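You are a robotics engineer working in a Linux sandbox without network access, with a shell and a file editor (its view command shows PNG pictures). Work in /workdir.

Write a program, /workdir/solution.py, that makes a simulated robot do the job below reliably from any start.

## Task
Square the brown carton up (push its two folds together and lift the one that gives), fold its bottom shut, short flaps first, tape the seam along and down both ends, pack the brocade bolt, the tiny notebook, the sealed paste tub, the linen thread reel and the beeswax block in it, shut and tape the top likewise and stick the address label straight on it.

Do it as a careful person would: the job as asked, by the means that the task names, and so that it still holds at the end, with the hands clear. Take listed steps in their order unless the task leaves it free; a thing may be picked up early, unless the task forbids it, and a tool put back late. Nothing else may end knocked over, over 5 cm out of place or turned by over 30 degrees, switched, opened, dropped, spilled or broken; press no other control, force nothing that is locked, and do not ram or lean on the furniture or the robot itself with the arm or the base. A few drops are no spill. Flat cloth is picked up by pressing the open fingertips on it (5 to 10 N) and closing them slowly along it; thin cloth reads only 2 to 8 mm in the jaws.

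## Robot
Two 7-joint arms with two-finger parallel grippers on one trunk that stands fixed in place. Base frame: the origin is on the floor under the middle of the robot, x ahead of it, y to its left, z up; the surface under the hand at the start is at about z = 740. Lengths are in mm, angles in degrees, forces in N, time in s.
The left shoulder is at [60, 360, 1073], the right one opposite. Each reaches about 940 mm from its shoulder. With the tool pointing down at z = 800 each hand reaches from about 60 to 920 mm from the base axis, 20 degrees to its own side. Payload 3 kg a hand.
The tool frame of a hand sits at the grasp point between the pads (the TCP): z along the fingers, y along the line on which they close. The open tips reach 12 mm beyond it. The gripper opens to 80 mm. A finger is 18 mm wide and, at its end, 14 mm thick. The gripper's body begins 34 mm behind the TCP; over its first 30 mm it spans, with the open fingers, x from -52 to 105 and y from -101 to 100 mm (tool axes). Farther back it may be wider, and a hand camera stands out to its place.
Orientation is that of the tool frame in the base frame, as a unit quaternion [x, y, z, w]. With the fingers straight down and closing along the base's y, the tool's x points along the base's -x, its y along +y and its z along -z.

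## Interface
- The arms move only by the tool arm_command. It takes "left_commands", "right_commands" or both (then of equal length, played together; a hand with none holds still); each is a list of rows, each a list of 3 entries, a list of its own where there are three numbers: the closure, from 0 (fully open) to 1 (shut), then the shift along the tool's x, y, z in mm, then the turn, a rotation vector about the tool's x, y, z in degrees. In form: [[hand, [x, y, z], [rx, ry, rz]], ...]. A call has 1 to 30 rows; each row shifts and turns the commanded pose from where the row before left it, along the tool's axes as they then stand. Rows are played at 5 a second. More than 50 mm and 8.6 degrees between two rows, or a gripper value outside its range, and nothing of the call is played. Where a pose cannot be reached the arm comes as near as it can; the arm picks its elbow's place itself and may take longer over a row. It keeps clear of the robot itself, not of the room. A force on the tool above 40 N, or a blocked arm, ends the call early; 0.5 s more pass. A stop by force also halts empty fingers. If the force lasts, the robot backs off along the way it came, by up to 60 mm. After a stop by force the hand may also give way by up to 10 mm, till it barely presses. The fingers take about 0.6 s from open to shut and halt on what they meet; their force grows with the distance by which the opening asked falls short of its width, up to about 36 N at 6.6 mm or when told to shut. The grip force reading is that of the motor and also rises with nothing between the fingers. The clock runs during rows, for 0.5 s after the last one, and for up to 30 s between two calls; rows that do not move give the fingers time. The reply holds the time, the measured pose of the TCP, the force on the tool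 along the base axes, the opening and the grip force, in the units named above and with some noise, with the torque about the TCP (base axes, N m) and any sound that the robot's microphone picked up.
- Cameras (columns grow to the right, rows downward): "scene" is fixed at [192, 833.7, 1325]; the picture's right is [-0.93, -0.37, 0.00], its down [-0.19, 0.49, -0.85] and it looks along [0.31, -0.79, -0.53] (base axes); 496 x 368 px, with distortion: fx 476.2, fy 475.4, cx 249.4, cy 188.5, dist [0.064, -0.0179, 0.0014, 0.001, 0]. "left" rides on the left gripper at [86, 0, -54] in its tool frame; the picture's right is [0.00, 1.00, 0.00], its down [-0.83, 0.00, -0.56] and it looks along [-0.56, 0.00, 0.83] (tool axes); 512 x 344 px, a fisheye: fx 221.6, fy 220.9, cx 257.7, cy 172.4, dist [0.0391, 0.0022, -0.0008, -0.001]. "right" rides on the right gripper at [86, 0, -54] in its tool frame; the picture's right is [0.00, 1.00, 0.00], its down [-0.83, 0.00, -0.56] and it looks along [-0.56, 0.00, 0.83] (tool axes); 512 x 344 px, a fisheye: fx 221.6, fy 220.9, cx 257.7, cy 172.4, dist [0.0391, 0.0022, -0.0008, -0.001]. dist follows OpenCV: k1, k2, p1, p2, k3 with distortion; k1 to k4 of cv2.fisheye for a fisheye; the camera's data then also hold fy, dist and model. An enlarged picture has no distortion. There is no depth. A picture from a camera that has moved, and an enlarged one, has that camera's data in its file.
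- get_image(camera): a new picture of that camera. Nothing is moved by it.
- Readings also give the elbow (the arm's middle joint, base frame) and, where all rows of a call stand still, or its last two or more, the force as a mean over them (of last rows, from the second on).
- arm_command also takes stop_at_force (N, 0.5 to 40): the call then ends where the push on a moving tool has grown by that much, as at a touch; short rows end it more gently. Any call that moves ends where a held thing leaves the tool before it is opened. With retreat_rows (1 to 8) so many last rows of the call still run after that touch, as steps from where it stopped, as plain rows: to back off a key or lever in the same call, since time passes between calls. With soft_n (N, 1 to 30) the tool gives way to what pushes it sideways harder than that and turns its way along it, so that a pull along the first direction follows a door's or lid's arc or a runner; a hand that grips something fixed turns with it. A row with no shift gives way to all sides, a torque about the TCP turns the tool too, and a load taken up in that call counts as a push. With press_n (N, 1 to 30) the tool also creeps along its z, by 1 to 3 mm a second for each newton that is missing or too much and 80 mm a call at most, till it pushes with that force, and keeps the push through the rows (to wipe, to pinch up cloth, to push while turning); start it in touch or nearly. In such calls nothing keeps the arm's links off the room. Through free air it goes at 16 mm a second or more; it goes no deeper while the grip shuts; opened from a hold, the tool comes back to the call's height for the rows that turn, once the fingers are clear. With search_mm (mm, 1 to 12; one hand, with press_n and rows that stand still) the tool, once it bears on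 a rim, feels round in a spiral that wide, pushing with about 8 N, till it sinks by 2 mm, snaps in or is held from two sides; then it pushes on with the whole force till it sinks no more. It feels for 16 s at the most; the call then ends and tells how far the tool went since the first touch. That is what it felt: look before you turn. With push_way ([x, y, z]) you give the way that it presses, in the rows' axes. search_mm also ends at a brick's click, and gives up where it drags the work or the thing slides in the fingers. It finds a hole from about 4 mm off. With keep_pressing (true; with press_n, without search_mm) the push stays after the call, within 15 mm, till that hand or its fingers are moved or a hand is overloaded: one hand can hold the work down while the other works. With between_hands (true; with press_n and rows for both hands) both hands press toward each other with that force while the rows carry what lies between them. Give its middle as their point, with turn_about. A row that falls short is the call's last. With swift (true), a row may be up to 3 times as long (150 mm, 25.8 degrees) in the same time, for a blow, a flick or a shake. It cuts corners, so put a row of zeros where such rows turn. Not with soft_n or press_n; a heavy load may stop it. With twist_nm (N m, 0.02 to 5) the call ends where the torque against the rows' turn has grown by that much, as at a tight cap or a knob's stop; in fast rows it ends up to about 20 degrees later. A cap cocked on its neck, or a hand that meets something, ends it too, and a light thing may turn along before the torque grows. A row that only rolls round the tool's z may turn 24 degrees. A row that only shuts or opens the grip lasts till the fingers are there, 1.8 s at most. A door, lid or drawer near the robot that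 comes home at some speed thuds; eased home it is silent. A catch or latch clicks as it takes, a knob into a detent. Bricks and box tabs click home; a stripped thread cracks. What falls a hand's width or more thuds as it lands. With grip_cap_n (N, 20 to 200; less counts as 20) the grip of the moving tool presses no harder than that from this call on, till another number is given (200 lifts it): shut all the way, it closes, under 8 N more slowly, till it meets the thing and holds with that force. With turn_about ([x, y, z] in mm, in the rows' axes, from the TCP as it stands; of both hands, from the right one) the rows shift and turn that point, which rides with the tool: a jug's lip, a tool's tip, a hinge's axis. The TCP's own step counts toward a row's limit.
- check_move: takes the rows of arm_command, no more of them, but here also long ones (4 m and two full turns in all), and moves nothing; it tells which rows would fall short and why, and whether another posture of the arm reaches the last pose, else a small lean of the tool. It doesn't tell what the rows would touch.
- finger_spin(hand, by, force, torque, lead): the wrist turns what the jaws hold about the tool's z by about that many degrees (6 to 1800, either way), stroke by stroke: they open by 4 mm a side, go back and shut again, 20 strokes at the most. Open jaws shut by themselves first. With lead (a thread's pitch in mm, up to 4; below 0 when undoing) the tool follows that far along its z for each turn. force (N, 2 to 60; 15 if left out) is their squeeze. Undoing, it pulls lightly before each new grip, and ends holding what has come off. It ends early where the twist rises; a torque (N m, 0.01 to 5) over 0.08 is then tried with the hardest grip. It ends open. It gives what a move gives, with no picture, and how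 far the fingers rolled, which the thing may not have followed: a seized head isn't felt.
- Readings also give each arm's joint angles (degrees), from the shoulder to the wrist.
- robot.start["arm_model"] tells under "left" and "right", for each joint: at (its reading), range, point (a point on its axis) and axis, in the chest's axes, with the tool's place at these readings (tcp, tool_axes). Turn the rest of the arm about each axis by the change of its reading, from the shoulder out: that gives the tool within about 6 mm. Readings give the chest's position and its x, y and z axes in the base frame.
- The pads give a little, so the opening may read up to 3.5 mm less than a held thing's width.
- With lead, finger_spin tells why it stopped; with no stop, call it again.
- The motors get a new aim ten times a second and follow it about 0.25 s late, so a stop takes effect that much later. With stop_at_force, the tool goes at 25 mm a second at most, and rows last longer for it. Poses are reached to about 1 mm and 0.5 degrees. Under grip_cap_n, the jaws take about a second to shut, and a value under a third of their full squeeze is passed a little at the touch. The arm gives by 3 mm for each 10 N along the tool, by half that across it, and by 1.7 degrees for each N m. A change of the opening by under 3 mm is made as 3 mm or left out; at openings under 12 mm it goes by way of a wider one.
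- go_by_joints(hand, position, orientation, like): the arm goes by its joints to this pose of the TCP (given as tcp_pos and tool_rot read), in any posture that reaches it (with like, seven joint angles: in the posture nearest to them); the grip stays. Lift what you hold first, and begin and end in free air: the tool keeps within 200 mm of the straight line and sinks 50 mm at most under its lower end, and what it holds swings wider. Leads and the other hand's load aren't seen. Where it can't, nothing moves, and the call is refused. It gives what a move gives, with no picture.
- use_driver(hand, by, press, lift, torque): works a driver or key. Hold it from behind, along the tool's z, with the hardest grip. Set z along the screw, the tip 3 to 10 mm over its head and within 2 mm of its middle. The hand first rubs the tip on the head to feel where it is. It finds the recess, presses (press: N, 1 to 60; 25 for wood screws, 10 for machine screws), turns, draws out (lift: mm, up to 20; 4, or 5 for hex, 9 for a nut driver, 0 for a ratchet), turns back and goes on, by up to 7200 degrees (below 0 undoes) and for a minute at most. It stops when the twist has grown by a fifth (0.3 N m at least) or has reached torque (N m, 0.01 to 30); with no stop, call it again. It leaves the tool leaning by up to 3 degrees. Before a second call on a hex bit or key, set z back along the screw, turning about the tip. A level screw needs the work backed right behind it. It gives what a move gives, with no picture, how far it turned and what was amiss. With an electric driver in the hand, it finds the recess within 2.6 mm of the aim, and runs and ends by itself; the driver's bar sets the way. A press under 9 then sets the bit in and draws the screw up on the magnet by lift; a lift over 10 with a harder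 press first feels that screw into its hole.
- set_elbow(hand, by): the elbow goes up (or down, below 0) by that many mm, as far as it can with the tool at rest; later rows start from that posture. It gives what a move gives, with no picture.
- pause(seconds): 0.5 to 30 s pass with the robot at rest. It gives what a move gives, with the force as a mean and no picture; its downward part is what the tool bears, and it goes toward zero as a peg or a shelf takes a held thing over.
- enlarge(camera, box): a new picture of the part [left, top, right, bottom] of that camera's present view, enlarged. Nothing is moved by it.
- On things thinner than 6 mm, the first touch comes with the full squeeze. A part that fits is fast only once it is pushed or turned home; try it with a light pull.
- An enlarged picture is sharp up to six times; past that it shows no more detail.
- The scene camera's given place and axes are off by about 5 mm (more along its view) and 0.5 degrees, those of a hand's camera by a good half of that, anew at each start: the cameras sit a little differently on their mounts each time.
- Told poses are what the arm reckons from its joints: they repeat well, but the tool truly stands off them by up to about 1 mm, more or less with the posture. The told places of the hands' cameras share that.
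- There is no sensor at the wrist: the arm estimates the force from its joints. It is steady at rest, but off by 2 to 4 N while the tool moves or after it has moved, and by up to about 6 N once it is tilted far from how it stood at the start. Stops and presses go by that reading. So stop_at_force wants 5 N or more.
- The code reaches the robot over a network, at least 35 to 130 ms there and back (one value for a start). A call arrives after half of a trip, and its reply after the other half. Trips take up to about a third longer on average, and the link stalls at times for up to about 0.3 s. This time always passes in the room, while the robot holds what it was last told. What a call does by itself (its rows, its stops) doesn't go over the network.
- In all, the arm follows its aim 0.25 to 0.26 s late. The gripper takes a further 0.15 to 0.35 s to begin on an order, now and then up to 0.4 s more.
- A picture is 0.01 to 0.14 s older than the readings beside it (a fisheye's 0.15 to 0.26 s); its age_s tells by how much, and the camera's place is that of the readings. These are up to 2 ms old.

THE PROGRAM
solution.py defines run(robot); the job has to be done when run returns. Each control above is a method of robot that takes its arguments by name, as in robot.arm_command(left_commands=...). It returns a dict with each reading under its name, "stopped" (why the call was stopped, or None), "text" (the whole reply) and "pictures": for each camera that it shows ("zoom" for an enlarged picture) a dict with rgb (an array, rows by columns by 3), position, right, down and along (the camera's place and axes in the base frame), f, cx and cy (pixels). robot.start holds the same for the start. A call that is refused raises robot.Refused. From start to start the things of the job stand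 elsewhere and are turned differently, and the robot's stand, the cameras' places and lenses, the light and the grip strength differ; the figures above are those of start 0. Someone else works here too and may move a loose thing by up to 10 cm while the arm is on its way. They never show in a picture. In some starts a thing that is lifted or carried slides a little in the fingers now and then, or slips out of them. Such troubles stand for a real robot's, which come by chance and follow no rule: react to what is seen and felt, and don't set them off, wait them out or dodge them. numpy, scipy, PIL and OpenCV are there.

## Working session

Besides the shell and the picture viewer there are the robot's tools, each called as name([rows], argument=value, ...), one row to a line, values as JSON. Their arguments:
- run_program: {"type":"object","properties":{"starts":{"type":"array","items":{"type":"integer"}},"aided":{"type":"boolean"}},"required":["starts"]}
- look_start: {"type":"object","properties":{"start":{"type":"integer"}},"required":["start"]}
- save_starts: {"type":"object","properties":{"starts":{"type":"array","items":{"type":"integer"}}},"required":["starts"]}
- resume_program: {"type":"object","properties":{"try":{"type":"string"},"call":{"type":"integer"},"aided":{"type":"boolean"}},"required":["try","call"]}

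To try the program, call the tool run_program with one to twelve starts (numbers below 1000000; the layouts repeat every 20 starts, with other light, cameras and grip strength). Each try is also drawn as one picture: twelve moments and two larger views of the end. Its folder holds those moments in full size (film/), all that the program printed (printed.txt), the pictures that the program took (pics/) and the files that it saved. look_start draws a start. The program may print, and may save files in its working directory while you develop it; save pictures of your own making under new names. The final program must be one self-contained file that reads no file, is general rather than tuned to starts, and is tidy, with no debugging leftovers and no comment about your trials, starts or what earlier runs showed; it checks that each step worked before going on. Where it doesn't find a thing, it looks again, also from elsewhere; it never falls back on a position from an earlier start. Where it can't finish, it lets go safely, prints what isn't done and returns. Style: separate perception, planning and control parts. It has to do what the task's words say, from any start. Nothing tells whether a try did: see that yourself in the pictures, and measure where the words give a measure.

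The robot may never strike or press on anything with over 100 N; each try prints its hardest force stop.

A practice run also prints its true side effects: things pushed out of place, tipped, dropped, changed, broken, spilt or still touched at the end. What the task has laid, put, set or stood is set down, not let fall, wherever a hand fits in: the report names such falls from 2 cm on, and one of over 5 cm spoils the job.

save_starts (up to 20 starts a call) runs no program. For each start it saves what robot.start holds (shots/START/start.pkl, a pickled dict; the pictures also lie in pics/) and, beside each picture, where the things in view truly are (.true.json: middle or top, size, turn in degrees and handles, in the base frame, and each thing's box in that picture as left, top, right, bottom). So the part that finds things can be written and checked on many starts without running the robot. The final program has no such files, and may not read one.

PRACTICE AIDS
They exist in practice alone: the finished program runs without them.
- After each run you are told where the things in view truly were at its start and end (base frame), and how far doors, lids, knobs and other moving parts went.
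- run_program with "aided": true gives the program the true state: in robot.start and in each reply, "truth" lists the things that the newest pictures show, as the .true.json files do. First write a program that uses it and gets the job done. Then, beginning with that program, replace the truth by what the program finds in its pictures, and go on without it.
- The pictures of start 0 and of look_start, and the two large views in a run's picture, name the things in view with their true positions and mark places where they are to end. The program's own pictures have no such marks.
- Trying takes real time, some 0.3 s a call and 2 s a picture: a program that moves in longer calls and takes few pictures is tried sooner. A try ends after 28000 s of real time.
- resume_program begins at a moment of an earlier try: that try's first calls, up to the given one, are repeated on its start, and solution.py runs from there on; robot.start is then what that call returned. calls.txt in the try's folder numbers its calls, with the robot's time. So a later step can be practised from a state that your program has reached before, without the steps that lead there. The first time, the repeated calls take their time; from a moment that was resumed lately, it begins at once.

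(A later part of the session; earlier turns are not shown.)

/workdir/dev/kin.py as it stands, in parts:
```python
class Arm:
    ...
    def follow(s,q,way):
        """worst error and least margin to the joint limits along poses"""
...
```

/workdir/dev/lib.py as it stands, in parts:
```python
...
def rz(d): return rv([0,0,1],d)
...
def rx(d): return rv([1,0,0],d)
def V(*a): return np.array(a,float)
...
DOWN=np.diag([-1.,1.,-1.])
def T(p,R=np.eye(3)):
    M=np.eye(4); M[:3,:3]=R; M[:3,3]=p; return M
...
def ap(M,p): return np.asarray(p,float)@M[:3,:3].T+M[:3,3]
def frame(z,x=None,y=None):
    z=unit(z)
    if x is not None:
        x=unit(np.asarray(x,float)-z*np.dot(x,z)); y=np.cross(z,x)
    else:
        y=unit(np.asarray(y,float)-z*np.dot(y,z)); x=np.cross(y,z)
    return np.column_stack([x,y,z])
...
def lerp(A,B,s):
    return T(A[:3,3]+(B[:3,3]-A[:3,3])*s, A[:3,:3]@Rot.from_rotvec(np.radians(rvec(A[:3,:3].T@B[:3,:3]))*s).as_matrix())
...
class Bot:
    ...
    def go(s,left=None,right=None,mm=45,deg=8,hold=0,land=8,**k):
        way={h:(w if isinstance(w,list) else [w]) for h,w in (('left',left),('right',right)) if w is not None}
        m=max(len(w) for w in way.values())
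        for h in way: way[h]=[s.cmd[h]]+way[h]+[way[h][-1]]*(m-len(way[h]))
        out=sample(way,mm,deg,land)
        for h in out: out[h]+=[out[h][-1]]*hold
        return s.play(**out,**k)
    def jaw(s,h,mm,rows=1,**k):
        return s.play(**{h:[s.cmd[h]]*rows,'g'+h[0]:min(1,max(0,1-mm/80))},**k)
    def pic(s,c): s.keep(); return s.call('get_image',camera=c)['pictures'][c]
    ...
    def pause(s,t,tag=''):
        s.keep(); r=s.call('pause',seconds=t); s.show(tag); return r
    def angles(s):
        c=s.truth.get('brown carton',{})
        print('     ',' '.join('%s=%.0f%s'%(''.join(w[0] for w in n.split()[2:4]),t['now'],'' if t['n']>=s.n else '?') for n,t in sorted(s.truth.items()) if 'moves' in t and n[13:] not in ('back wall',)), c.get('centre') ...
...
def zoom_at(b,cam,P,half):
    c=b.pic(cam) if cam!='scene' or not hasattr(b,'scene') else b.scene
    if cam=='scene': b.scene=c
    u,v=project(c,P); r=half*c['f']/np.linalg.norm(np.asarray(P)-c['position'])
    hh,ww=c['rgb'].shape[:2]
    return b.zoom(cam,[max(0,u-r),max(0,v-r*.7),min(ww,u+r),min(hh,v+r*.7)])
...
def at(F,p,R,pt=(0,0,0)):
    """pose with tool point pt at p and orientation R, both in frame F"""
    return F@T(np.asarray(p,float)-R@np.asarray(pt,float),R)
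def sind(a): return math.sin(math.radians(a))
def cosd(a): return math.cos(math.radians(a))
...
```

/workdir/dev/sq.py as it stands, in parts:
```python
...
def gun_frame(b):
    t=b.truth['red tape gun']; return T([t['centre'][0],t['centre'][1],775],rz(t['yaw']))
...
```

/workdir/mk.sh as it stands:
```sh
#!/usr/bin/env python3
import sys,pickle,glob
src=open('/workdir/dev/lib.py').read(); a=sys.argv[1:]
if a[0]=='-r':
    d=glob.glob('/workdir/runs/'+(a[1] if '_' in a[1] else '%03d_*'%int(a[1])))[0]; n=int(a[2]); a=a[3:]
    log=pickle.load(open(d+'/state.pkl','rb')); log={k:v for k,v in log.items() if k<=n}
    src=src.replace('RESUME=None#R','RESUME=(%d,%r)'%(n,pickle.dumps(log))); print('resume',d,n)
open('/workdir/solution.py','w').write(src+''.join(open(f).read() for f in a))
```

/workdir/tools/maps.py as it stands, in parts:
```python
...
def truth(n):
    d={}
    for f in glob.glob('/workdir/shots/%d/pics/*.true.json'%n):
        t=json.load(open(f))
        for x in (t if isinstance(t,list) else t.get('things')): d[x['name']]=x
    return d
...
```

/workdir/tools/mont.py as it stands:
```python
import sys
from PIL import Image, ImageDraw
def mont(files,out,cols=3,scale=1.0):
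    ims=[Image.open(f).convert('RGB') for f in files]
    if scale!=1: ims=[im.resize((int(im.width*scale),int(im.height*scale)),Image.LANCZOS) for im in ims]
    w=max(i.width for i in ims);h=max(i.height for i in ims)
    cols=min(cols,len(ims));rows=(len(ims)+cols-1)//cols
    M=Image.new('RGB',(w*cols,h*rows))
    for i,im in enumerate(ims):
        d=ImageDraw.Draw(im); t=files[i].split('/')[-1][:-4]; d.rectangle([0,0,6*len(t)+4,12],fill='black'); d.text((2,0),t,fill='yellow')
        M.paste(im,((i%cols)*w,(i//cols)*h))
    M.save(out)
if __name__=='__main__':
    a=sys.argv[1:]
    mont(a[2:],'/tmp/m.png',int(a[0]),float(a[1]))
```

resume_program(try="027_start8", call=28, aided=true)

```text
start 8: the program ran to its end; ended at 81 s after 9 calls; force stops 0; side effects: none; picture: runs/029_start8/film.png
truly, at the start (base frame, mm): brown carton middle [559.0, 103.0, 742.0], turned -85.0 degrees; brocade bolt middle [663.0, 420.0, 758.0], turned -89.0 degrees; brown carton inside top [514.0, 99.0, 818.0], turned -85.0 degrees; tiny notebook middle [707.0, 324.0, 755.0], turned -95.0 degrees; sealed paste tub middle [602.0, 326.0, 765.0], turned -91.0 degrees; linen thread reel middle [496.0, 323.0, 765.0], turned -91.0 degrees; beeswax block middle [523.0, 418.0, 756.0], turned -83.0 degrees; address label middle [614.0, -414.0, 821.0], turned -95.0 degrees; brown carton back bottom flap middle [482.0, -54.0, 751.0], turned to 0.0 degrees (shut 90.0, open 0.0); brown carton right bottom flap middle [489.0, -89.0, 744.0], turned to -0.0 degrees (shut 90.0, open 0.0); brown carton back wall middle [571.0, -47.0, 751.0], turned to 178.0 degrees (shut 90.0, open 0.0); goods board middle [597.0, 376.0, 743.0], turned -91.0 degrees; brown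 carton front bottom flap middle [470.0, 96.0, 742.0], turned to 0.0 degrees (shut 90.0, open 0.0); brown carton back top flap middle [659.0, -40.0, 751.0], turned to 0.0 degrees (shut 90.0, open 0.0); brown carton left bottom flap middle [471.0, 131.0, 748.0], turned to 0.0 degrees (shut 90.0, open 0.0); brown carton left wall middle [556.0, 138.0, 748.0], turned to 2.0 degrees (shut 90.0, open 0.0)
truly, at the end (base frame, mm): brown carton middle [467.0, 62.0, 866.0], turned -90.0 degrees; brocade bolt middle [663.0, 420.0, 758.0], turned -89.0 degrees; brown carton inside top [544.0, 62.0, 911.0], turned -90.0 degrees; tiny notebook middle [707.0, 324.0, 755.0], turned -95.0 degrees; sealed paste tub middle [602.0, 326.0, 765.0], turned -91.0 degrees; linen thread reel middle [496.0, 323.0, 765.0], turned -91.0 degrees; beeswax block middle [523.0, 418.0, 756.0], turned -83.0 degrees; address label middle [614.0, -414.0, 821.0], turned -95.0 degrees; brown carton right bottom flap middle [545.0, -12.0, 911.0], turned to 93.1 degrees (shut 90.0, open 0.0); brown carton left bottom flap middle [543.0, 135.0, 910.0], turned to 94.2 degrees (shut 90.0, open 0.0); brown carton front bottom flap middle [467.0, 62.0, 955.0], turned to 0.0 degrees (shut 90.0, open 0.0); brown carton back bottom flap middle [621.0, 61.0, 955.0], turned to 0.0 degrees (shut 90.0, open 0.0); brown carton left wall middle [543.0, 173.0, 866.0], turned to 89.3 degrees (shut 90.0, open 0.0); brown carton right wall middle [545.0, -50.0, 866.0], turned to 89.3 degrees (shut 90.0, open 0.0); brown carton back wall middle [621.0, 61.0, 866.0], turned to 90.7 degrees (shut 90.0, open 0.0); brown carton left top flap middle [543.0, 173.0, 782.0], turned to -0.0 degrees (shut 90.0, open 0.0)
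truly, parts that move: brown carton back bottom flap turns from 90 (shut) to 0 (open) degrees: 0 at the start, 0 to 0 on the way, 0 at the end; brown carton right bottom flap turns from 90 (shut) to 0 (open) degrees: -0 at the start, -0 to 154.8 on the way, 93.1 at the end; brown carton back wall turns from 90 (shut) to 0 (open) degrees: 178 at the start, 90.3 to 178 on the way, 90.7 at the end; brown carton front bottom flap turns from 90 (shut) to 0 (open) degrees: 0 at the start, 0 to 0 on the way, 0 at the end; brown carton back top flap turns from 90 (shut) to 0 (open) degrees: 0 at the start, 0 to 0 on the way, 0 at the end; brown carton left bottom flap turns from 90 (shut) to 0 (open) degrees: 0 at the start, 0 to 156.5 on the way, 94.2 at the end; brown carton left wall turns from 90 (shut) to 0 (open) degrees: 2 at the start, 2 to 89.7 on the way, 89.3 at the end; brown carton right wall turns from 90 (shut) to 0 (open) degrees: 89.7 at the start, 89.3 to 89.7 on the way, 89.3 at the end
#29  t=68 |L e(1 -1 1) F(0 -2 5) o80 |R e(1 2 1) F(1 4 2) o80
      fb=0 ft=0 lb=136 lt=-0 lw=90 rb=134 rt=-0 rw=90 [467.0, 62.0, 866.0] -90.0 90
#30  t=69 |L e(-0 -1 0) F(-0 -4 3) o80 |R e(1 2 1) F(-1 4 -0) o80
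      fb=0 ft=1 lb=140 lt=-0 lw=90 rb=138 rt=-0 rw=90 [467.0, 62.0, 866.0] -90.0 90
#31  t=70 |L e(-1 -2 0) F(0 -6 2) o80 |R e(0 2 0) F(-1 4 2) o80
      fb=0 ft=1 lb=143 lt=-0 lw=90 rb=142 rt=-0 rw=90 [467.0, 62.0, 866.0] -90.0 90
#32  t=71 |L e(-1 -1 -0) F(0 -6 2) o80 |R e(0 1 0) F(1 5 -0) o80
      fb=0 ft=1 lb=149 lt=-0 lw=90 rb=148 rt=-0 rw=90 [466.0, 62.0, 866.0] -90.0 90
#33  t=72 |L e(-0 -2 -1) F(1 -6 2) o80 |R e(0 2 -0) F(1 6 -1) o80
      fb=0 ft=1 lb=153 lt=-0 lw=89 rb=151 rt=-0 rw=89 [467.0, 62.0, 866.0] -90.0 90
#34  t=73 |L e(-0 -2 -0) F(1 -5 2) o80 |R e(-0 2 -0) F(-0 5 -0) o80
      fb=0 ft=1 lb=156 lt=-0 lw=89 rb=155 rt=-0 rw=89 [467.0, 61.0, 866.0] -90.0 90
#35  t=79 |L e(-0 -2 -0) F(1 -5 2) o80 |R e(-0 2 -0) F(-0 5 0) o80
      bb=0 fb=0 ft=1? lb=94 lt=-0 lw=89 rb=93 rt=-0 rw=89 [467.0, 62.0, 866.0] -90.0 90
real 27 s, began at 6336
```

```bash
cd /workdir
cat > dev/tp.py <<'E'
GRIP=T([-36,-18,12],DOWN); ROLLER=V(141,-50.5,0)
def gun_hand(B,x,z,p,y=0):
    R=np.column_stack([[-sind(p),0,-cosd(p)],[cosd(p),0,-sind(p)],[0,-1,0]])
    return at(B,[x,y,z],R,ROLLER)@GRIP
def yaw_box(b,S,B,rim):
    def G(F,dz): return at(F,[0,-76.5,rim+58+dz],RR)
    b.go(left=at(S,[-330,0,rim+160],RD),right=[G(S,80),G(S,0)],gr=.55,quiet=True); b.jaw('right',0,rows=1,quiet=True)
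    b.go(right=[G(S,12)]+[G(lerp(S,B,s),12) for s in np.linspace(.1,1,10)]+[G(B,0)],deg=7,hold=1,quiet=True)
    b.jaw('right',30,quiet=True); b.go(right=G(B,60),quiet=True)
def long_flaps(b,B,rim):
    def lh(side,y,h): return at(B,[0,side*y,rim+h],rx(-20*side)@frame([0,0,-1],x=[0,side,0]),[-9,0,12])
    def both(w): return dict(left=[lh(1,*p) for p in w],right=[lh(-1,*p) for p in w])
    b.go(**both([(130,130),(95,58)]),gl=0,gr=0,quiet=True)
    b.go(**both([(62,56),(52,50),(44,36),(42,15)]),mm=12,hold=1); b.angles()
    for h in (8,3):
        b.go(**both([(42,h)]),mm=10,hold=2); b.angles()
    b.pause(5)
    b.go(**both([(42,60),(110,130)]),mm=20,quiet=True); b.pic('scene'); b.angles()
E
cat > tools/reach2.py <<'E'
import pickle,sys
exec(open('/workdir/dev/lib.py').read()); exec(open('/workdir/dev/kin.py').read())
RL=RR=RD=None; exec(open('/workdir/dev/tp.py').read())
st=pickle.load(open('/workdir/shots/8/start.pkl','rb')); A=Arm(st,'right')
G=T([620,-300,775],rz(0))
q0,_,_=A.follow(A.q0,[G@GRIP,T([0,0,150])@G@GRIP])
for top in (180,113):
  for x in (450,550,650):
    for yaw in (0,-20,-40):
      B=T([x,20,740],rz(yaw))
      w=[gun_hand(B,150,top+60,40),gun_hand(B,125,top-55,40),gun_hand(B,125,top+12,30),gun_hand(B,80,top+12,0),gun_hand(B,-125,top+12,-40),gun_hand(B,-125,top-55,-50)]
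      q=q0; o=''
      for P in w:
        q,e,m=A.follow(q,[P]); o+=' e%3.0f m%3.0f j%d |'%(e,*m)
      print(top,x,yaw,o,q.round())
E
python3 tools/reach2.py
```

```text
180 450 0  e  0 m 22 j7 | e  0 m 26 j7 | e  0 m 37 j7 | e  0 m 50 j4 | e  0 m  4 j4 | e  0 m  5 j4 | [119. -65. -84. 167. 135.  27. -81.]
180 450 -20  e  0 m 34 j7 | e  0 m 38 j7 | e  0 m 49 j7 | e  0 m 37 j4 | e 81 m  0 j5 | e 59 m  0 j5 | [ 139.  -90. -102.  160.  164.   50. -135.]
180 450 -40  e  0 m 36 j5 | e  0 m 31 j5 | e  0 m 30 j5 | e  0 m 15 j5 | e 78 m  0 j2 | e 69 m  0 j2 | [-11. -99. 100. 134. 164.  18.  66.]
180 550 0  e  0 m  4 j7 | e  0 m 10 j7 | e  0 m 24 j7 | e  0 m 42 j7 | e  0 m 13 j4 | e  0 m 10 j4 | [ 17.  -9.  20. 164. 125.  78. -28.]
180 550 -20  e  0 m 25 j7 | e  0 m 29 j7 | e  0 m 41 j7 | e  0 m 49 j5 | e  0 m  6 j5 | e  0 m  1 j5 | [ 77.  -3. -22. 156. 163.  63. -44.]
180 550 -40  e  0 m 41 j7 | e  0 m 37 j5 | e  0 m 36 j5 | e  0 m 22 j5 | e 82 m  0 j2 | e100 m  0 j2 | [-27. -99.  97. 132. 164.  31.  53.]
180 650 0  e261 m  0 j7 | e246 m  3 j7 | e152 m  7 j7 | e  0 m 20 j7 | e  0 m 18 j2 | e  0 m 16 j2 | [-58.  80.  91. 146.  84.   8. -37.]
180 650 -20  e  0 m  5 j7 | e  0 m 11 j7 | e  0 m 25 j7 | e  0 m 45 j7 | e  0 m 19 j5 | e  0 m 15 j5 | [ -3.   8.  47. 144. 149.  60. -41.]
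180 650 -40  e  0 m 33 j7 | e  0 m 38 j7 | e  0 m 47 j5 | e  0 m 32 j5 | e 94 m  0 j5 | e 80 m  0 j2 | [ -30.   99.   84.  128.  164.   49. -141.]
113 450 0  e  0 m 28 j7 | e  0 m 31 j7 | e  0 m 42 j7 | e  0 m 50 j4 | e  0 m  2 j4 | e  0 m  2 j4 | [132. -14. -89. 171. 132.  74. -53.]
113 450 -20  e  0 m 41 j7 | e  0 m 45 j7 | e  0 m 51 j5 | e  0 m 37 j4 | e 24 m  0 j5 | e  0 m  6 j5 | [ 144.  -85. -112.  158.  152.   53. -124.]
113 450 -40  e  0 m 34 j5 | e  0 m 31 j5 | e  0 m 29 j5 | e  0 m 12 j5 | e 49 m  0 j2 | e  0 m  2 j5 | [ 161.  -95. -110.  148.  159.   81. -134.]
113 550 0  e  0 m  9 j7 | e  0 m 14 j7 | e  0 m 27 j7 | e  0 m 47 j7 | e  0 m 13 j4 | e  0 m 13 j4 | [  9.   7.  25. 160. 123.  80. -40.]
113 550 -20  e  0 m 31 j7 | e  0 m 35 j7 | e  0 m 46 j7 | e  0 m 48 j5 | e  0 m  5 j5 | e  0 m  3 j5 | [ -1.  16.  52. 154. 159.  71. -56.]
113 550 -40  e  0 m 40 j5 | e  0 m 38 j5 | e  0 m 36 j5 | e  0 m 21 j5 | e 52 m  0 j2 | e  0 m  0 j5 | [ -25.   93.   73.  139.  161.   65. -130.]
113 650 0  e233 m  2 j7 | e167 m  3 j7 | e 82 m  7 j7 | e323 m  0 j2 | e775 m  0 j2 | e814 m  0 j2 | [ 15.  99.  -2.   6.  82.  92. 119.]
113 650 -20  e  0 m  9 j7 | e  0 m 15 j7 | e  0 m 29 j7 | e  0 m 49 j2 | e  0 m 18 j5 | e  0 m 19 j5 | [-20.  34.  60. 140. 143.  56. -62.]
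113 650 -40  e  0 m 39 j7 | e  0 m 44 j7 | e  0 m 47 j5 | e  0 m 31 j5 | e 52 m  0 j2 | e  0 m  1 j5 | [ -27.   90.   75.  126.  161.   51. -125.]
```

View /workdir/runs/029_start8/film.png

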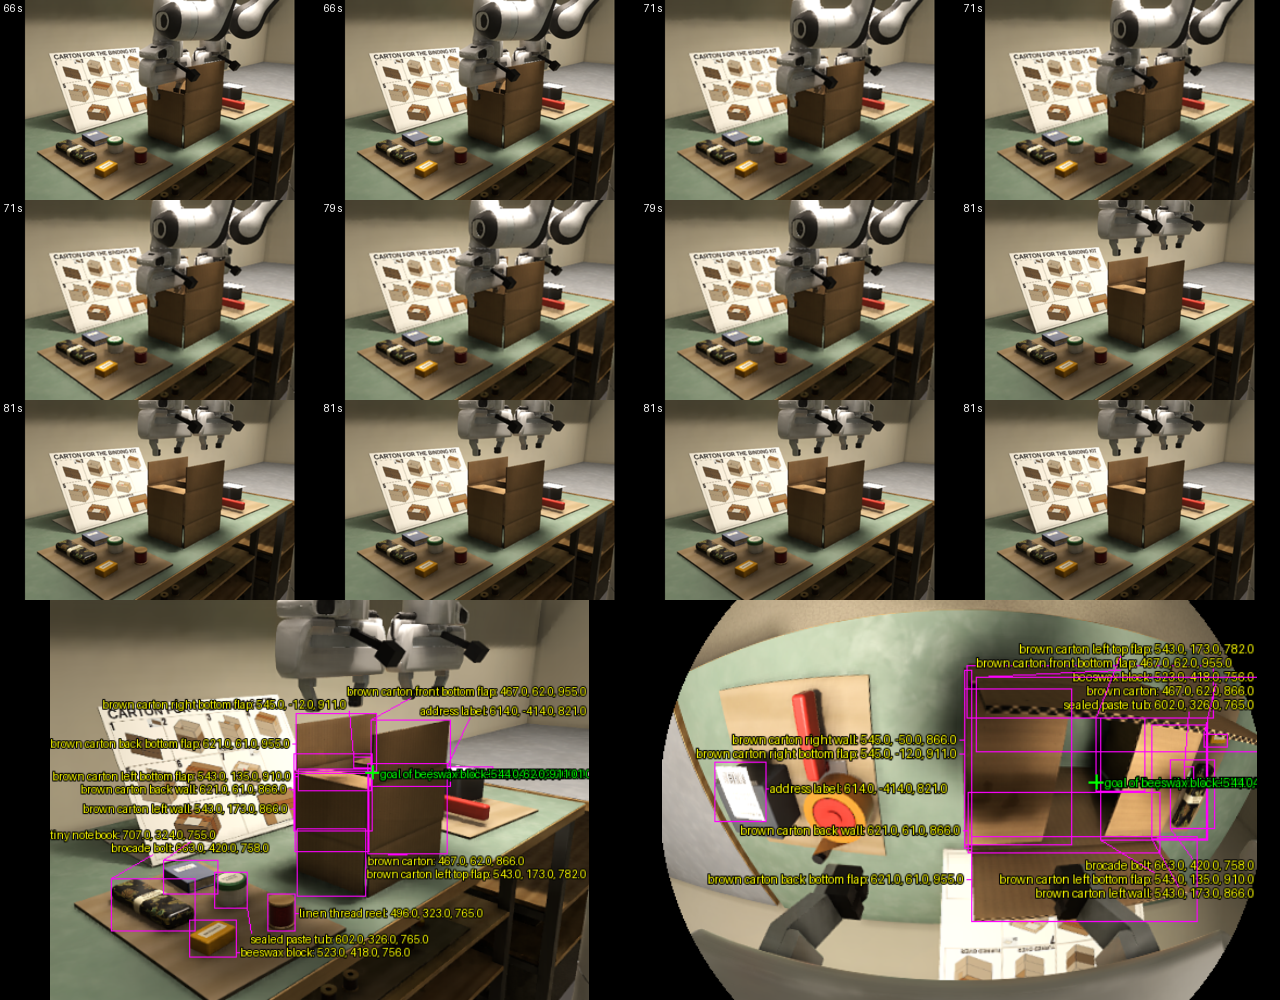

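```bash
cd /workdir && cat tools/maps.py tools/geo.py; ls pics | head -30; ls dev
```

```text
import sys,json,glob,pickle; sys.path.insert(0,'/workdir/dev'); sys.path.insert(0,'/workdir/tools')
from geo import *
def truth(n):
    d={}
    for f in glob.glob('/workdir/shots/%d/pics/*.true.json'%n):
        t=json.load(open(f))
        for x in (t if isinstance(t,list) else t.get('things')): d[x['name']]=x
    return d
if __name__=='__main__':
    ims=[]
    for n in range(20):
        d=truth(n); s=.3; im=np.full((300,400,3),255,np.uint8)
        px=lambda P: np.round(np.stack([200-P[...,1]*s,300-(P[...,0]-150)*s],-1)).astype(np.int32)
        for x in range(200,1101,100): cv2.line(im,tuple(px(V(x,-660))),tuple(px(V(x,660))),(225,225,225) if x!=500 else (170,170,170))
        for y in range(-600,601,100): cv2.line(im,tuple(px(V(150,y))),tuple(px(V(1150,y))),(225,225,225) if y else (170,170,170))
        def rect(t,x0,x1,y0,y1,col):
            F=T(t['centre'],rz(t['yaw'])); cv2.polylines(im,[px(ap(F,[[x0,y0,0],[x1,y0,0],[x1,y1,0],[x0,y1,0]]))],True,col,1)
        for k,t in d.items():
            if 'centre' not in t or 'size' not in t: continue
            a,b=t['size'][0]/2,t['size'][1]/2
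            if k=='brown carton': rect(t,-110,260,-126,126,(160,90,0))
            elif 'gun' in k: rect(t,-153,-23,-29,-7,(255,0,0)); rect(t,-19,89,-45,63,(255,0,0)); rect(t,89,153,-62,-10,(255,0,0)); rect(t,-36,84,-213,-95,(0,0,0))
            else: rect(t,-a,a,-b,b,(0,0,200) if 'board' not in k else (150,150,150))
        cv2.putText(im,str(n),(5,20),0,.7,(0,0,0),2); cv2.rectangle(im,(0,0),(399,299),(0,0,0)); ims.append(im)
    save(np.vstack([np.hstack(ims[i:i+5]) for i in range(0,20,5)]))
import sys,json; sys.path.insert(0,'/workdir/dev')
from lib import *
def cam(f):
    f=f.replace('.png','').replace('.json','')
    c=json.load(open(f+'.json'))
    for k in ('position','right','down','along','dist'):
        if k in c: c[k]=np.array(c[k],float)
    c['rgb']=cv2.imread(f+'.png')[:,:,::-1].copy(); return c
def ray(c,uv):
    uv=np.asarray(uv,float); a=(uv[...,0]-c['cx'])/c['f']; b=(uv[...,1]-c['cy'])/c.get('fy',c['f']); k=c.get('dist')
    if c.get('model')=='fisheye':
        td=np.hypot(a,b)+1e-12; th=td.copy()
        for _ in range(8): th=td/(1+k[0]*th**2+k[1]*th**4+k[2]*th**6+k[3]*th**8)
        x,y,z=a/td*np.sin(th),b/td*np.sin(th),np.cos(th)
    else:
        x,y=a,b
        if k is not None:
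            for _ in range(8):
                r2=x*x+y*y; g=1+k[0]*r2+k[1]*r2**2+k[4]*r2**3
                x,y=(a-2*k[2]*x*y-k[3]*(r2+2*x*x))/g,(b-k[2]*(r2+2*y*y)-2*k[3]*x*y)/g
        z=np.ones_like(x)
    d=x[...,None]*c['right']+y[...,None]*c['down']+z[...,None]*c['along']
    return d/np.linalg.norm(d,axis=-1,keepdims=True)
def onz(c,uv,z):
    d=ray(c,uv); return c['position']+d*((z-c['position'][2])/d[...,2])[...,None]
def tri(*obs):
    A=np.zeros((3,3));B=np.zeros(3)
    for c,uv in obs:
        d=ray(c,uv); M=np.eye(3)-np.outer(d,d); A+=M;B+=M@c['position']
    p=np.linalg.solve(A,B); return p,[round(float(np.linalg.norm(project(c,p)-uv)),1) for c,uv in obs]
def ortho(c,M,x0,x1,y0,y1,s=4,grid=10):
    """plane z=0 of frame M; columns x, rows -y"""
    xs=x0+(np.arange(int((x1-x0)*s))+.5)/s; ys=y1-(np.arange(int((y1-y0)*s))+.5)/s
    X,Y=np.meshgrid(xs,ys); P=ap(M,np.stack([X,Y,0*X],-1)); uv=project(c,P).astype(np.float32)
    im=cv2.remap(c['rgb'],uv[...,0],uv[...,1],cv2.INTER_CUBIC)
    if grid:
        o=im.copy()
        for x in range(int(np.ceil(x0/grid))*grid,int(x1),grid):
            cv2.line(o,(int((x-x0)*s),0),(int((x-x0)*s),im.shape[0]),(0,255,255),1)
        for y in range(int(np.ceil(y0/grid))*grid,int(y1),grid):
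            cv2.line(o,(0,int((y1-y)*s)),(im.shape[1],int((y1-y)*s)),(0,255,255),1)
        im=cv2.addWeighted(im,.75,o,.25,0)
        for x in range(int(np.ceil(x0/grid/2))*grid*2,int(x1),grid*2): cv2.putText(im,str(x),(int((x-x0)*s),10),0,.35,(255,255,0))
        for y in range(int(np.ceil(y0/grid/2))*grid*2,int(y1),grid*2): cv2.putText(im,str(y),(0,int((y1-y)*s)),0,.35,(255,255,0))
    return im
def save(im,f='/tmp/m.png'): cv2.imwrite(f,im[:,:,::-1])
e1.py
e10.py
e11.py
e12.py
e13.py
e14.py
e15.py
e2.py
e3.py
e4.py
e5.py
e6.py
e7.py
e8.py
e9.py
kin.py
lib.py
sq.py
tp.py
```

```bash
cd /workdir && cat > dev/e15.py <<'E'
def things(b):
    for n,t in b.truth.items():
        if 'tape' in n or 'strip' in n: print('     ',n,{k:v for k,v in t.items() if k not in('name','box','size','foot_top_z')})
def main(b):
    S=b.mem['S']; rim=176; top=180
    B=T([510,60,740]); b.mem['B']=B
    yaw_box(b,S,B,rim); long_flaps(b,B,rim)
    G=gun_frame(b); b.mem['G']=G
    def A(h): return at(B,[-70,0,top+h],RL,[0,0,12])
    b.go(left=[A(130),A(70)],right=[T([0,0,250])@G@GRIP,T([0,0,70])@G@GRIP],gr=.35,quiet=True)
    b.go(left=A(15),right=G@GRIP,mm=20,quiet=True)
    b.go(left=A(-3),mm=8,hold=2); b.jaw('right',0)
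    b.pic('scene'); b.angles(); things(b)
    b.go(right=[T([0,0,200])@G@GRIP,gun_hand(B,130,top+80,20,y=-200),gun_hand(B,150,top+20,30),gun_hand(B,140,top-50,30)],hold=1)
    b.pic('scene'); b.angles(); things(b); zoom_at(b,'scene',ap(B,[60,0,230]),220)
E
./mk.sh -r 029_start8 37 dev/sq.py dev/tp.py dev/e15.py
```

```text
resume /workdir/runs/029_start8 37
```

resume_program(try="029_start8", call=37, aided=true)

```text
start 8: the program ran to its end; ended at 112 s after 12 calls; force stops 0; side effects: none; picture: runs/030_start8/film.png
truly, at the start (base frame, mm): brown carton middle [559.0, 103.0, 742.0], turned -85.0 degrees; brocade bolt middle [663.0, 420.0, 758.0], turned -89.0 degrees; brown carton inside top [514.0, 99.0, 818.0], turned -85.0 degrees; tiny notebook middle [707.0, 324.0, 755.0], turned -95.0 degrees; sealed paste tub middle [602.0, 326.0, 765.0], turned -91.0 degrees; linen thread reel middle [496.0, 323.0, 765.0], turned -91.0 degrees; beeswax block middle [523.0, 418.0, 756.0], turned -83.0 degrees; address label middle [614.0, -414.0, 821.0], turned -95.0 degrees; brown carton back bottom flap middle [482.0, -54.0, 751.0], turned to 0.0 degrees (shut 90.0, open 0.0); brown carton right bottom flap middle [489.0, -89.0, 744.0], turned to -0.0 degrees (shut 90.0, open 0.0); brown carton back wall middle [571.0, -47.0, 751.0], turned to 178.0 degrees (shut 90.0, open 0.0); goods board middle [597.0, 376.0, 743.0], turned -91.0 degrees; brown carton front bottom flap middle [470.0, 96.0, 742.0], turned to 0.0 degrees (shut 90.0, open 0.0); brown carton back top flap middle [659.0, -40.0, 751.0], turned to 0.0 degrees (shut 90.0, open 0.0); brown carton left bottom flap middle [471.0, 131.0, 748.0], turned to 0.0 degrees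 (shut 90.0, open 0.0); brown carton left wall middle [556.0, 138.0, 748.0], turned to 2.0 degrees (shut 90.0, open 0.0)
truly, at the end (base frame, mm): brown carton middle [511.0, -17.0, 866.0], turned 0.0 degrees; brocade bolt middle [663.0, 420.0, 758.0], turned -89.0 degrees; tiny notebook middle [707.0, 324.0, 755.0], turned -95.0 degrees; sealed paste tub middle [602.0, 326.0, 765.0], turned -91.0 degrees; linen thread reel middle [496.0, 323.0, 765.0], turned -91.0 degrees; beeswax block middle [523.0, 418.0, 756.0], turned -83.0 degrees; address label middle [614.0, -414.0, 821.0], turned -95.0 degrees; brown carton front bottom flap middle [511.0, 13.0, 941.0], turned to 51.0 degrees (shut 90.0, open 0.0); brown carton back bottom flap middle [517.0, 107.0, 941.0], turned to 51.4 degrees (shut 90.0, open 0.0); brown carton back wall middle [517.0, 137.0, 866.0], turned to 92.6 degrees (shut 90.0, open 0.0); brown carton left bottom flap middle [440.0, 58.0, 911.0], turned to 94.1 degrees (shut 90.0, open 0.0); brown carton left wall middle [402.0, 60.0, 866.0], turned to 87.4 degrees (shut 90.0, open 0.0); brown carton back top flap middle [517.0, 136.0, 778.0], turned to 0.6 degrees (shut 90.0, open 0.0); brown carton front top flap middle [511.0, -16.0, 778.0], turned to 0.7 degrees (shut 90.0, open 0.0); brown carton left top flap middle [402.0, 60.0, 782.0], turned to -0.0 degrees (shut 90.0, open 0.0); red tape gun middle [637.0, -262.0, 775.0], turned -5.0 degrees
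truly, parts that move: brown carton back bottom flap turns from 90 (shut) to 0 (open) degrees: 0 at the start, 0 to 90.4 on the way, 51.4 at the end; brown carton right bottom flap turns from 90 (shut) to 0 (open) degrees: -0 at the start, -0 to 154.8 on the way, 93 at the end; brown carton back wall turns from 90 (shut) to 0 (open) degrees: 178 at the start, 90.3 to 178 on the way, 92.6 at the end; brown carton front bottom flap turns from 90 (shut) to 0 (open) degrees: 0 at the start, 0 to 89.6 on the way, 51 at the end; brown carton back top flap turns from 90 (shut) to 0 (open) degrees: 0 at the start, 0 to 0.6 on the way, 0.6 at the end; brown carton left bottom flap turns from 90 (shut) to 0 (open) degrees: 0 at the start, 0 to 156.5 on the way, 94.1 at the end; brown carton left wall turns from 90 (shut) to 0 (open) degrees: 2 at the start, 2 to 89.7 on the way, 87.4 at the end; brown carton right wall turns from 90 (shut) to 0 (open) degrees: 89.7 at the start, 87.4 to 89.7 on the way, 87.4 at the end
#44  t=102 |L e(0 -1 6) F(1 0 11) o80 |R e(1 1 6) F(0 2 10) o80
      bb=64 fb=65 ft=1 lb=94 lt=-0 lw=87 rb=93 rt=-0? rw=87 [511.0, -18.0, 866.0] 0.0 90
#45  t=103 |L e(0 -2 8) F(-1 -3 18) o80 |R e(1 3 8) F(-0 5 15) o80
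      bb=71 fb=72 ft=1 lb=94 lt=-0 lw=87 rb=93 rt=-0? rw=87 [511.0, -17.0, 866.0] 0.0 90
#46  t=104 |L e(0 -3 7) F(0 -8 17) o80 |R e(1 4 7) F(1 9 13) o80
      bb=87 fb=87 ft=1 lb=94 lt=-0 lw=87 rb=93 rt=-0? rw=87 [511.0, -17.0, 866.0] 0.0 90
#47  t=110 |L e(0 -3 6) F(1 -8 15) o80 |R e(1 4 6) F(1 9 11) o80
      bb=51 bt=1 fb=51 ft=1 lb=94 lt=-0? lw=87 rb=93 rt=-0? rw=87 [511.0, -17.0, 866.0] 0.0 90
Traceback (most recent call last):
  File "solution.py", line 157, in run
    try: main(b)
         ~~~~^^^
  File "solution.py", line 238, in main
    G=gun_frame(b); b.mem['G']=G
  File "solution.py", line 190, in gun_frame
    t=b.truth['red tape gun']; return T([t['centre'][0],t['centre'][1],775],rz(t['yaw']))
      ~~~~~~~^^^^^^^^^^^^^^^^
KeyError: 'red tape gun'

real 89 s, began at 6703
```

```bash
cd /workdir
python3 - <<'E'
s=open('/workdir/dev/e15.py').read()
s=s.replace("    B=T([510,60,740]); b.mem['B']=B\n    yaw_box(b,S,B,rim); long_flaps(b,B,rim)\n    G=gun_frame(b);","    B=T([514,60,740]); b.mem['B']=B\n    G=T([637,-262,775],rz(-5));")
open('/workdir/dev/e15.py','w').write(s)
E
./mk.sh -r 030_start8 49 dev/sq.py dev/tp.py dev/e15.py; tail -3 runs/030_start8/calls.txt
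```

```text
resume /workdir/runs/030_start8 49
47 109.7 s pause
48 112.1 s arm_command
49 112.2 s get_image
```

resume_program(try="030_start8", call=49, aided=true)

```text
start 8: the program ran to its end; ended at 131 s after 10 calls; force stops 0; side effects: kit gun is still touched; kit carton back bottom is still touched; kit carton front bottom is still touched; picture: runs/031_start8/film.png
truly, at the start (base frame, mm): brown carton middle [559.0, 103.0, 742.0], turned -85.0 degrees; brocade bolt middle [663.0, 420.0, 758.0], turned -89.0 degrees; brown carton inside top [514.0, 99.0, 818.0], turned -85.0 degrees; tiny notebook middle [707.0, 324.0, 755.0], turned -95.0 degrees; sealed paste tub middle [602.0, 326.0, 765.0], turned -91.0 degrees; linen thread reel middle [496.0, 323.0, 765.0], turned -91.0 degrees; beeswax block middle [523.0, 418.0, 756.0], turned -83.0 degrees; address label middle [614.0, -414.0, 821.0], turned -95.0 degrees; brown carton back bottom flap middle [482.0, -54.0, 751.0], turned to 0.0 degrees (shut 90.0, open 0.0); brown carton right bottom flap middle [489.0, -89.0, 744.0], turned to -0.0 degrees (shut 90.0, open 0.0); brown carton back wall middle [571.0, -47.0, 751.0], turned to 178.0 degrees (shut 90.0, open 0.0); goods board middle [597.0, 376.0, 743.0], turned -91.0 degrees; brown carton front bottom flap middle [470.0, 96.0, 742.0], turned to 0.0 degrees (shut 90.0, open 0.0); brown carton back top flap middle [659.0, -40.0, 751.0], turned to 0.0 degrees (shut 90.0, open 0.0); brown carton left bottom flap middle [471.0, 131.0, 748.0], turned to 0.0 degrees (shut 90.0, open 0.0); brown carton left wall middle [556.0, 138.0, 748.0], turned to 2.0 degrees (shut 90.0, open 0.0)
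truly, at the end (base frame, mm): brown carton middle [511.0, -17.0, 866.0], turned 0.0 degrees; brocade bolt middle [663.0, 420.0, 758.0], turned -89.0 degrees; brown carton inside top [511.0, 60.0, 911.0], turned 0.0 degrees; tiny notebook middle [707.0, 324.0, 755.0], turned -95.0 degrees; sealed paste tub middle [602.0, 326.0, 765.0], turned -91.0 degrees; linen thread reel middle [496.0, 323.0, 765.0], turned -91.0 degrees; beeswax block middle [523.0, 418.0, 756.0], turned -83.0 degrees; address label middle [614.0, -414.0, 821.0], turned -95.0 degrees; brown carton left bottom flap middle [440.0, 58.0, 910.0], turned to 94.1 degrees (shut 90.0, open 0.0); red tape gun middle [768.0, 61.0, 967.0], turned 180.0 degrees; brown carton front bottom flap middle [511.0, 21.0, 920.0], turned to 85.8 degrees (shut 90.0, open 0.0); brown carton left wall middle [402.0, 60.0, 866.0], turned to 87.4 degrees (shut 90.0, open 0.0); brown carton back bottom flap middle [517.0, 99.0, 919.0], turned to 86.5 degrees (shut 90.0, open 0.0); brown carton back wall middle [517.0, 137.0, 866.0], turned to 92.6 degrees (shut 90.0, open 0.0); brown carton right bottom flap middle [588.0, 62.0, 911.0], turned to 93.0 degrees (shut 90.0, open 0.0); brown carton left top flap middle [402.0, 60.0, 782.0], turned to -0.0 degrees (shut 90.0, open 0.0)
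truly, parts that move: brown carton back bottom flap turns from 90 (shut) to 0 (open) degrees: 0 at the start, 0 to 90.4 on the way, 86.5 at the end; brown carton right bottom flap turns from 90 (shut) to 0 (open) degrees: -0 at the start, -0 to 93.1 on the way, 93 at the end; brown carton back wall turns from 90 (shut) to 0 (open) degrees: 178 at the start, 90.7 to 178 on the way, 92.6 at the end; brown carton front bottom flap turns from 90 (shut) to 0 (open) degrees: 0 at the start, 0 to 89.6 on the way, 85.8 at the end; brown carton back top flap turns from 90 (shut) to 0 (open) degrees: 0 at the start, 0 to 0.6 on the way, 0.6 at the end; brown carton left bottom flap turns from 90 (shut) to 0 (open) degrees: 0 at the start, 0 to 94.2 on the way, 94.1 at the end; brown carton left wall turns from 90 (shut) to 0 (open) degrees: 2 at the start, 2 to 89.3 on the way, 87.4 at the end; brown carton right wall turns from 90 (shut) to 0 (open) degrees: 89.3 at the start, 87.4 to 89.3 on the way, 87.4 at the end
#52  t=120 |L e(1 -1 5) F(-1 0 14) o79 |R e(1 -0 0) F(0 -0 2) o52
#53  t=122 |L e(1 -1 5) F(-2 0 14) o79 |R e(-0 -0 0) F(-0 0 2) o22
      bb=86 bt=1? fb=86 lb=94 lw=87 rb=93 rw=87? [511.0, -17.0, 866.0] 0.0 90
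      red tape gun {'centre': [637.0, -262.0, 775.0], 'yaw': -5.0, 'tilt': 0, 'handles': [[543.0, -272.0, 775.0]], 'n': 54}
#55  t=129 |L e(1 -1 4) F(-1 -0 13) o79 |R e(-0 -0 -0) F(1 1 -5) o22
#56  t=131 |L e(1 -1 4) F(-2 1 14) o79 |R e(0 -1 -0) F(1 0 -3) o22
      bb=86 bt=1? fb=86 lb=94 lt=-0 lw=87 rb=93 rw=87? [511.0, -17.0, 866.0] 0.0 90
      red tape gun {'centre': [768.0, 61.0, 967.0], 'yaw': 180.0, 'tilt': 90, 'handles': [[799.0, 61.0, 1057.0]], 'n': 57}
real 65 s, began at 6918
```

```bash
cd /workdir && ls runs/031_start8/pics | tail -8; tail -2 runs/031_start8/calls.txt; python3 tools/mont.py 2 1.3 $(ls runs/031_start8/pics/*scene.png | tail -1) $(ls runs/031_start8/pics/*zoom.png | tail -1)
```

```text
075_scene.json
075_scene.png
079_scene.json
079_scene.png
080_scene.json
080_scene.png
081_zoom.json
081_zoom.png
58 130.7 s get_image
59 130.8 s enlarge
```

View /tmp/m.png

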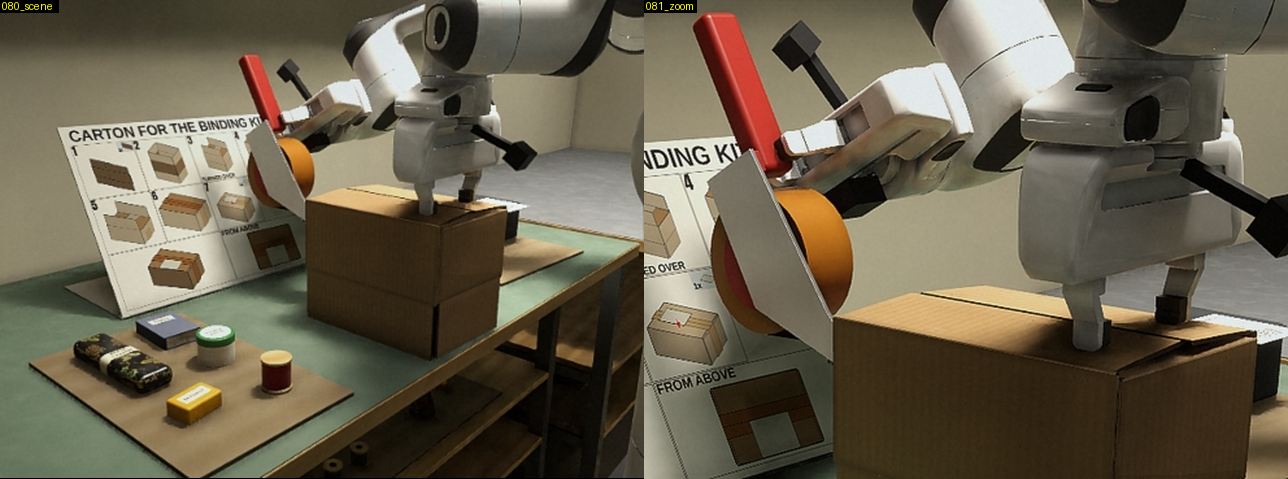

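```bash
cd /workdir && cat > dev/e16.py <<'E'
def things(b):
    for n,t in b.truth.items():
        if 'tape' in n or 'strip' in n: print('     ',n,{k:v for k,v in t.items() if k not in('name','box','size','foot_top_z','handles')})
def main(b):
    B=b.mem['B']; top=181
    def A(h): return at(B,[-70,0,top+h],RL,[0,0,12])
    def R(x,z,p): return gun_hand(B,x,z,p)
    b.go(left=A(-8),right=R(124,top-50,30),mm=8,hold=2); b.angles()
    b.go(right=R(120,top-50,30),mm=8,hold=2); b.angles()
    b.go(right=R(120,top-10,30),mm=8,hold=1); b.angles()
    arc=[R(113+8*cosd(a),top+8*sind(a),30-a/6) for a in (0,30,60,90)]
    b.go(right=arc+[R(75,top+8,15)],mm=6,deg=4,hold=2); b.pic('scene'); b.angles(); things(b); zoom_at(b,'scene',ap(B,[60,0,200]),120)
    def Sd(h): return at(B,[0,58,top+h],rx(-40)@frame([0,0,-1],x=[0,1,0]),[9,0,12])
    b.go(left=[A(60),T([0,60,0])@Sd(70),Sd(10)],quiet=True); b.angles()
    b.go(left=Sd(-7),mm=8,hold=2); b.angles()
    b.go(right=[R(0,top+8,-5)],mm=15,hold=1); b.pic('scene'); b.angles(); things(b)
    b.go(right=[R(-105,top+8,-25)],mm=15,hold=1); b.angles(); zoom_at(b,'scene',ap(B,[0,0,200]),150)
    arc=[R(-113-8*sind(a),top+8*cosd(a),-25-a/6) for a in (0,30,60,90)]
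    b.go(right=arc+[R(-121,top-50,-45)],mm=6,deg=4,hold=2); b.pic('scene'); b.angles(); things(b); zoom_at(b,'scene',ap(B,[-60,0,180]),150)
E
./mk.sh -r 031_start8 59 dev/sq.py dev/tp.py dev/e16.py
```

```text
resume /workdir/runs/031_start8 59
```

resume_program(try="031_start8", call=59, aided=true)

```text
start 8: the program ran to its end; ended at 160 s after 16 calls; force stops 0; side effects: kit gun is still touched; kit carton back bottom is still touched; picture: runs/032_start8/film.png
truly, at the start (base frame, mm): brown carton middle [559.0, 103.0, 742.0], turned -85.0 degrees; brocade bolt middle [663.0, 420.0, 758.0], turned -89.0 degrees; brown carton inside top [514.0, 99.0, 818.0], turned -85.0 degrees; tiny notebook middle [707.0, 324.0, 755.0], turned -95.0 degrees; sealed paste tub middle [602.0, 326.0, 765.0], turned -91.0 degrees; linen thread reel middle [496.0, 323.0, 765.0], turned -91.0 degrees; beeswax block middle [523.0, 418.0, 756.0], turned -83.0 degrees; address label middle [614.0, -414.0, 821.0], turned -95.0 degrees; brown carton back bottom flap middle [482.0, -54.0, 751.0], turned to 0.0 degrees (shut 90.0, open 0.0); brown carton right bottom flap middle [489.0, -89.0, 744.0], turned to -0.0 degrees (shut 90.0, open 0.0); brown carton back wall middle [571.0, -47.0, 751.0], turned to 178.0 degrees (shut 90.0, open 0.0); goods board middle [597.0, 376.0, 743.0], turned -91.0 degrees; brown carton front bottom flap middle [470.0, 96.0, 742.0], turned to 0.0 degrees (shut 90.0, open 0.0); brown carton back top flap middle [659.0, -40.0, 751.0], turned to 0.0 degrees (shut 90.0, open 0.0); brown carton left bottom flap middle [471.0, 131.0, 748.0], turned to 0.0 degrees (shut 90.0, open 0.0); brown carton left wall middle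 [556.0, 138.0, 748.0], turned to 2.0 degrees (shut 90.0, open 0.0)
truly, at the end (base frame, mm): brown carton middle [513.0, -16.0, 866.0], turned 0.0 degrees; brocade bolt middle [663.0, 420.0, 758.0], turned -89.0 degrees; tiny notebook middle [707.0, 324.0, 755.0], turned -95.0 degrees; sealed paste tub middle [602.0, 326.0, 765.0], turned -91.0 degrees; linen thread reel middle [496.0, 323.0, 765.0], turned -91.0 degrees; beeswax block middle [523.0, 418.0, 756.0], turned -83.0 degrees; address label middle [614.0, -414.0, 821.0], turned -95.0 degrees; brown carton back bottom flap middle [519.0, 99.0, 917.0], turned to 90.4 degrees (shut 90.0, open 0.0); red tape gun middle [328.0, 60.0, 1004.0], turned -1.0 degrees; brown carton back wall middle [518.0, 137.0, 866.0], turned to 92.6 degrees (shut 90.0, open 0.0); brown carton left bottom flap middle [442.0, 59.0, 911.0], turned to 94.1 degrees (shut 90.0, open 0.0); brown carton front bottom flap middle [512.0, 22.0, 917.0], turned to 90.4 degrees (shut 90.0, open 0.0); brown carton left wall middle [404.0, 60.0, 866.0], turned to 87.4 degrees (shut 90.0, open 0.0); brown carton back top flap middle [518.0, 137.0, 778.0], turned to 1.1 degrees (shut 90.0, open 0.0); brown carton left top flap middle [404.0, 60.0, 782.0], turned to -0.0 degrees (shut 90.0, open 0.0); goods board middle [597.0, 376.0, 743.0], turned -91.0 degrees
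truly, parts that move: brown carton back bottom flap turns from 90 (shut) to 0 (open) degrees: 0 at the start, 0 to 90.4 on the way, 90.4 at the end; brown carton right bottom flap turns from 90 (shut) to 0 (open) degrees: -0 at the start, -0 to -0 on the way, -0 at the end; brown carton back wall turns from 90 (shut) to 0 (open) degrees: 178 at the start, 92.6 to 178 on the way, 92.6 at the end; brown carton front bottom flap turns from 90 (shut) to 0 (open) degrees: 0 at the start, 0 to 90.4 on the way, 90.4 at the end; brown carton back top flap turns from 90 (shut) to 0 (open) degrees: 0 at the start, 0 to 1.1 on the way, 1.1 at the end; brown carton left bottom flap turns from 90 (shut) to 0 (open) degrees: 0 at the start, 0 to 94.1 on the way, 94.1 at the end; brown carton left wall turns from 90 (shut) to 0 (open) degrees: 2 at the start, 2 to 87.4 on the way, 87.4 at the end; brown carton front top flap turns from 90 (shut) to 0 (open) degrees: 0.7 at the start, 0.5 to 0.9 on the way, 0.5 at the end
#60  t=132 |L e(1 -1 6) F(-3 2 18) o79 |R e(1 -0 0) F(6 0 -4) o22 >> heard: rip
      bb=90 fb=90 ft=1 lb=94 lt=-0 lw=87 [511.0, -17.0, 866.0] 0.0 90
#61  t=134 |L e(1 -1 6) F(-3 1 18) o79 |R e(1 -2 -0) F(8 1 -4) o22
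      bb=90 fb=90 ft=1 lb=94 lt=-0 lw=87 [511.0, -17.0, 866.0] 0.0 90
#62  t=136 |L e(1 -1 6) F(-3 1 18) o79 |R e(2 -0 -0) F(5 -1 -6) o22 >> heard: rip
      bb=90 fb=90 ft=1 lb=94 lt=-0 lw=87 [511.0, -17.0, 866.0] 0.0 90
#63  t=141 |L e(1 -1 6) F(-2 1 17) o79 |R e(-0 -1 1) F(3 -2 0) o22 >> heard: rip, rip
      bb=90 fb=90 ft=1 lb=94 lt=-0 lw=87 [511.0, -17.0, 866.0] 0.0 90
      red tape gun {'centre': [673.0, 61.0, 1053.0], 'yaw': 180.0, 'tilt': 90, 'n': 64}
      bb=90 bt=1 fb=90 ft=1? lb=94 lt=-0? lw=87 rw=87 [511.0, -16.0, 866.0] 0.0 90
#68  t=148 |L e(-0 0 5) F(-2 0 12) o80 |R e(-0 -1 1) F(2 1 -2) o22
      bb=90 bt=1 fb=90 ft=1? lb=94 lt=-0? lw=87 rw=87 [511.0, -17.0, 866.0] 0.0 90
#69  t=151 |L e(-0 0 5) F(-1 0 12) o80 |R e(0 -0 2) F(2 -0 4) o22 >> heard: rip, rip
      bb=90 bt=1 fb=90 ft=1? lb=94 lt=-0? lw=87 rw=87 [511.0, -17.0, 866.0] 0.0 90
      red tape gun {'centre': [551.0, 61.0, 1075.0], 'yaw': 4.0, 'tilt': 90, 'n': 70}
#71  t=154 |L e(-0 0 5) F(-1 0 12) o80 |R e(0 -0 2) F(3 -1 3) o22 >> heard: rip, rip
      bb=90 bt=1 fb=90 ft=1? lb=94 lt=-0? lw=87 rw=87 [511.0, -17.0, 866.0] 0.0 90
#73  t=160 |L e(1 1 5) F(2 0 11) o80 |R e(-1 -0 -1) F(-1 0 -4) o22 >> heard: rip, snap, rip, snap
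      bb=90 bt=1 fb=90 ft=0 lb=94 lt=-0 lw=87 rw=87? [513.0, -16.0, 866.0] 0.0 90
      red tape gun {'centre': [327.0, 60.0, 1004.0], 'yaw': -1.0, 'tilt': 90, 'n': 74}
real 119 s, began at 7157
```

```bash
cd /workdir && python3 tools/mont.py 2 1.2 $(ls runs/032_start8/pics/*zoom.png | tail -3) $(ls runs/032_start8/pics/*scene.png | tail -1)
```

```text
(no output)
```

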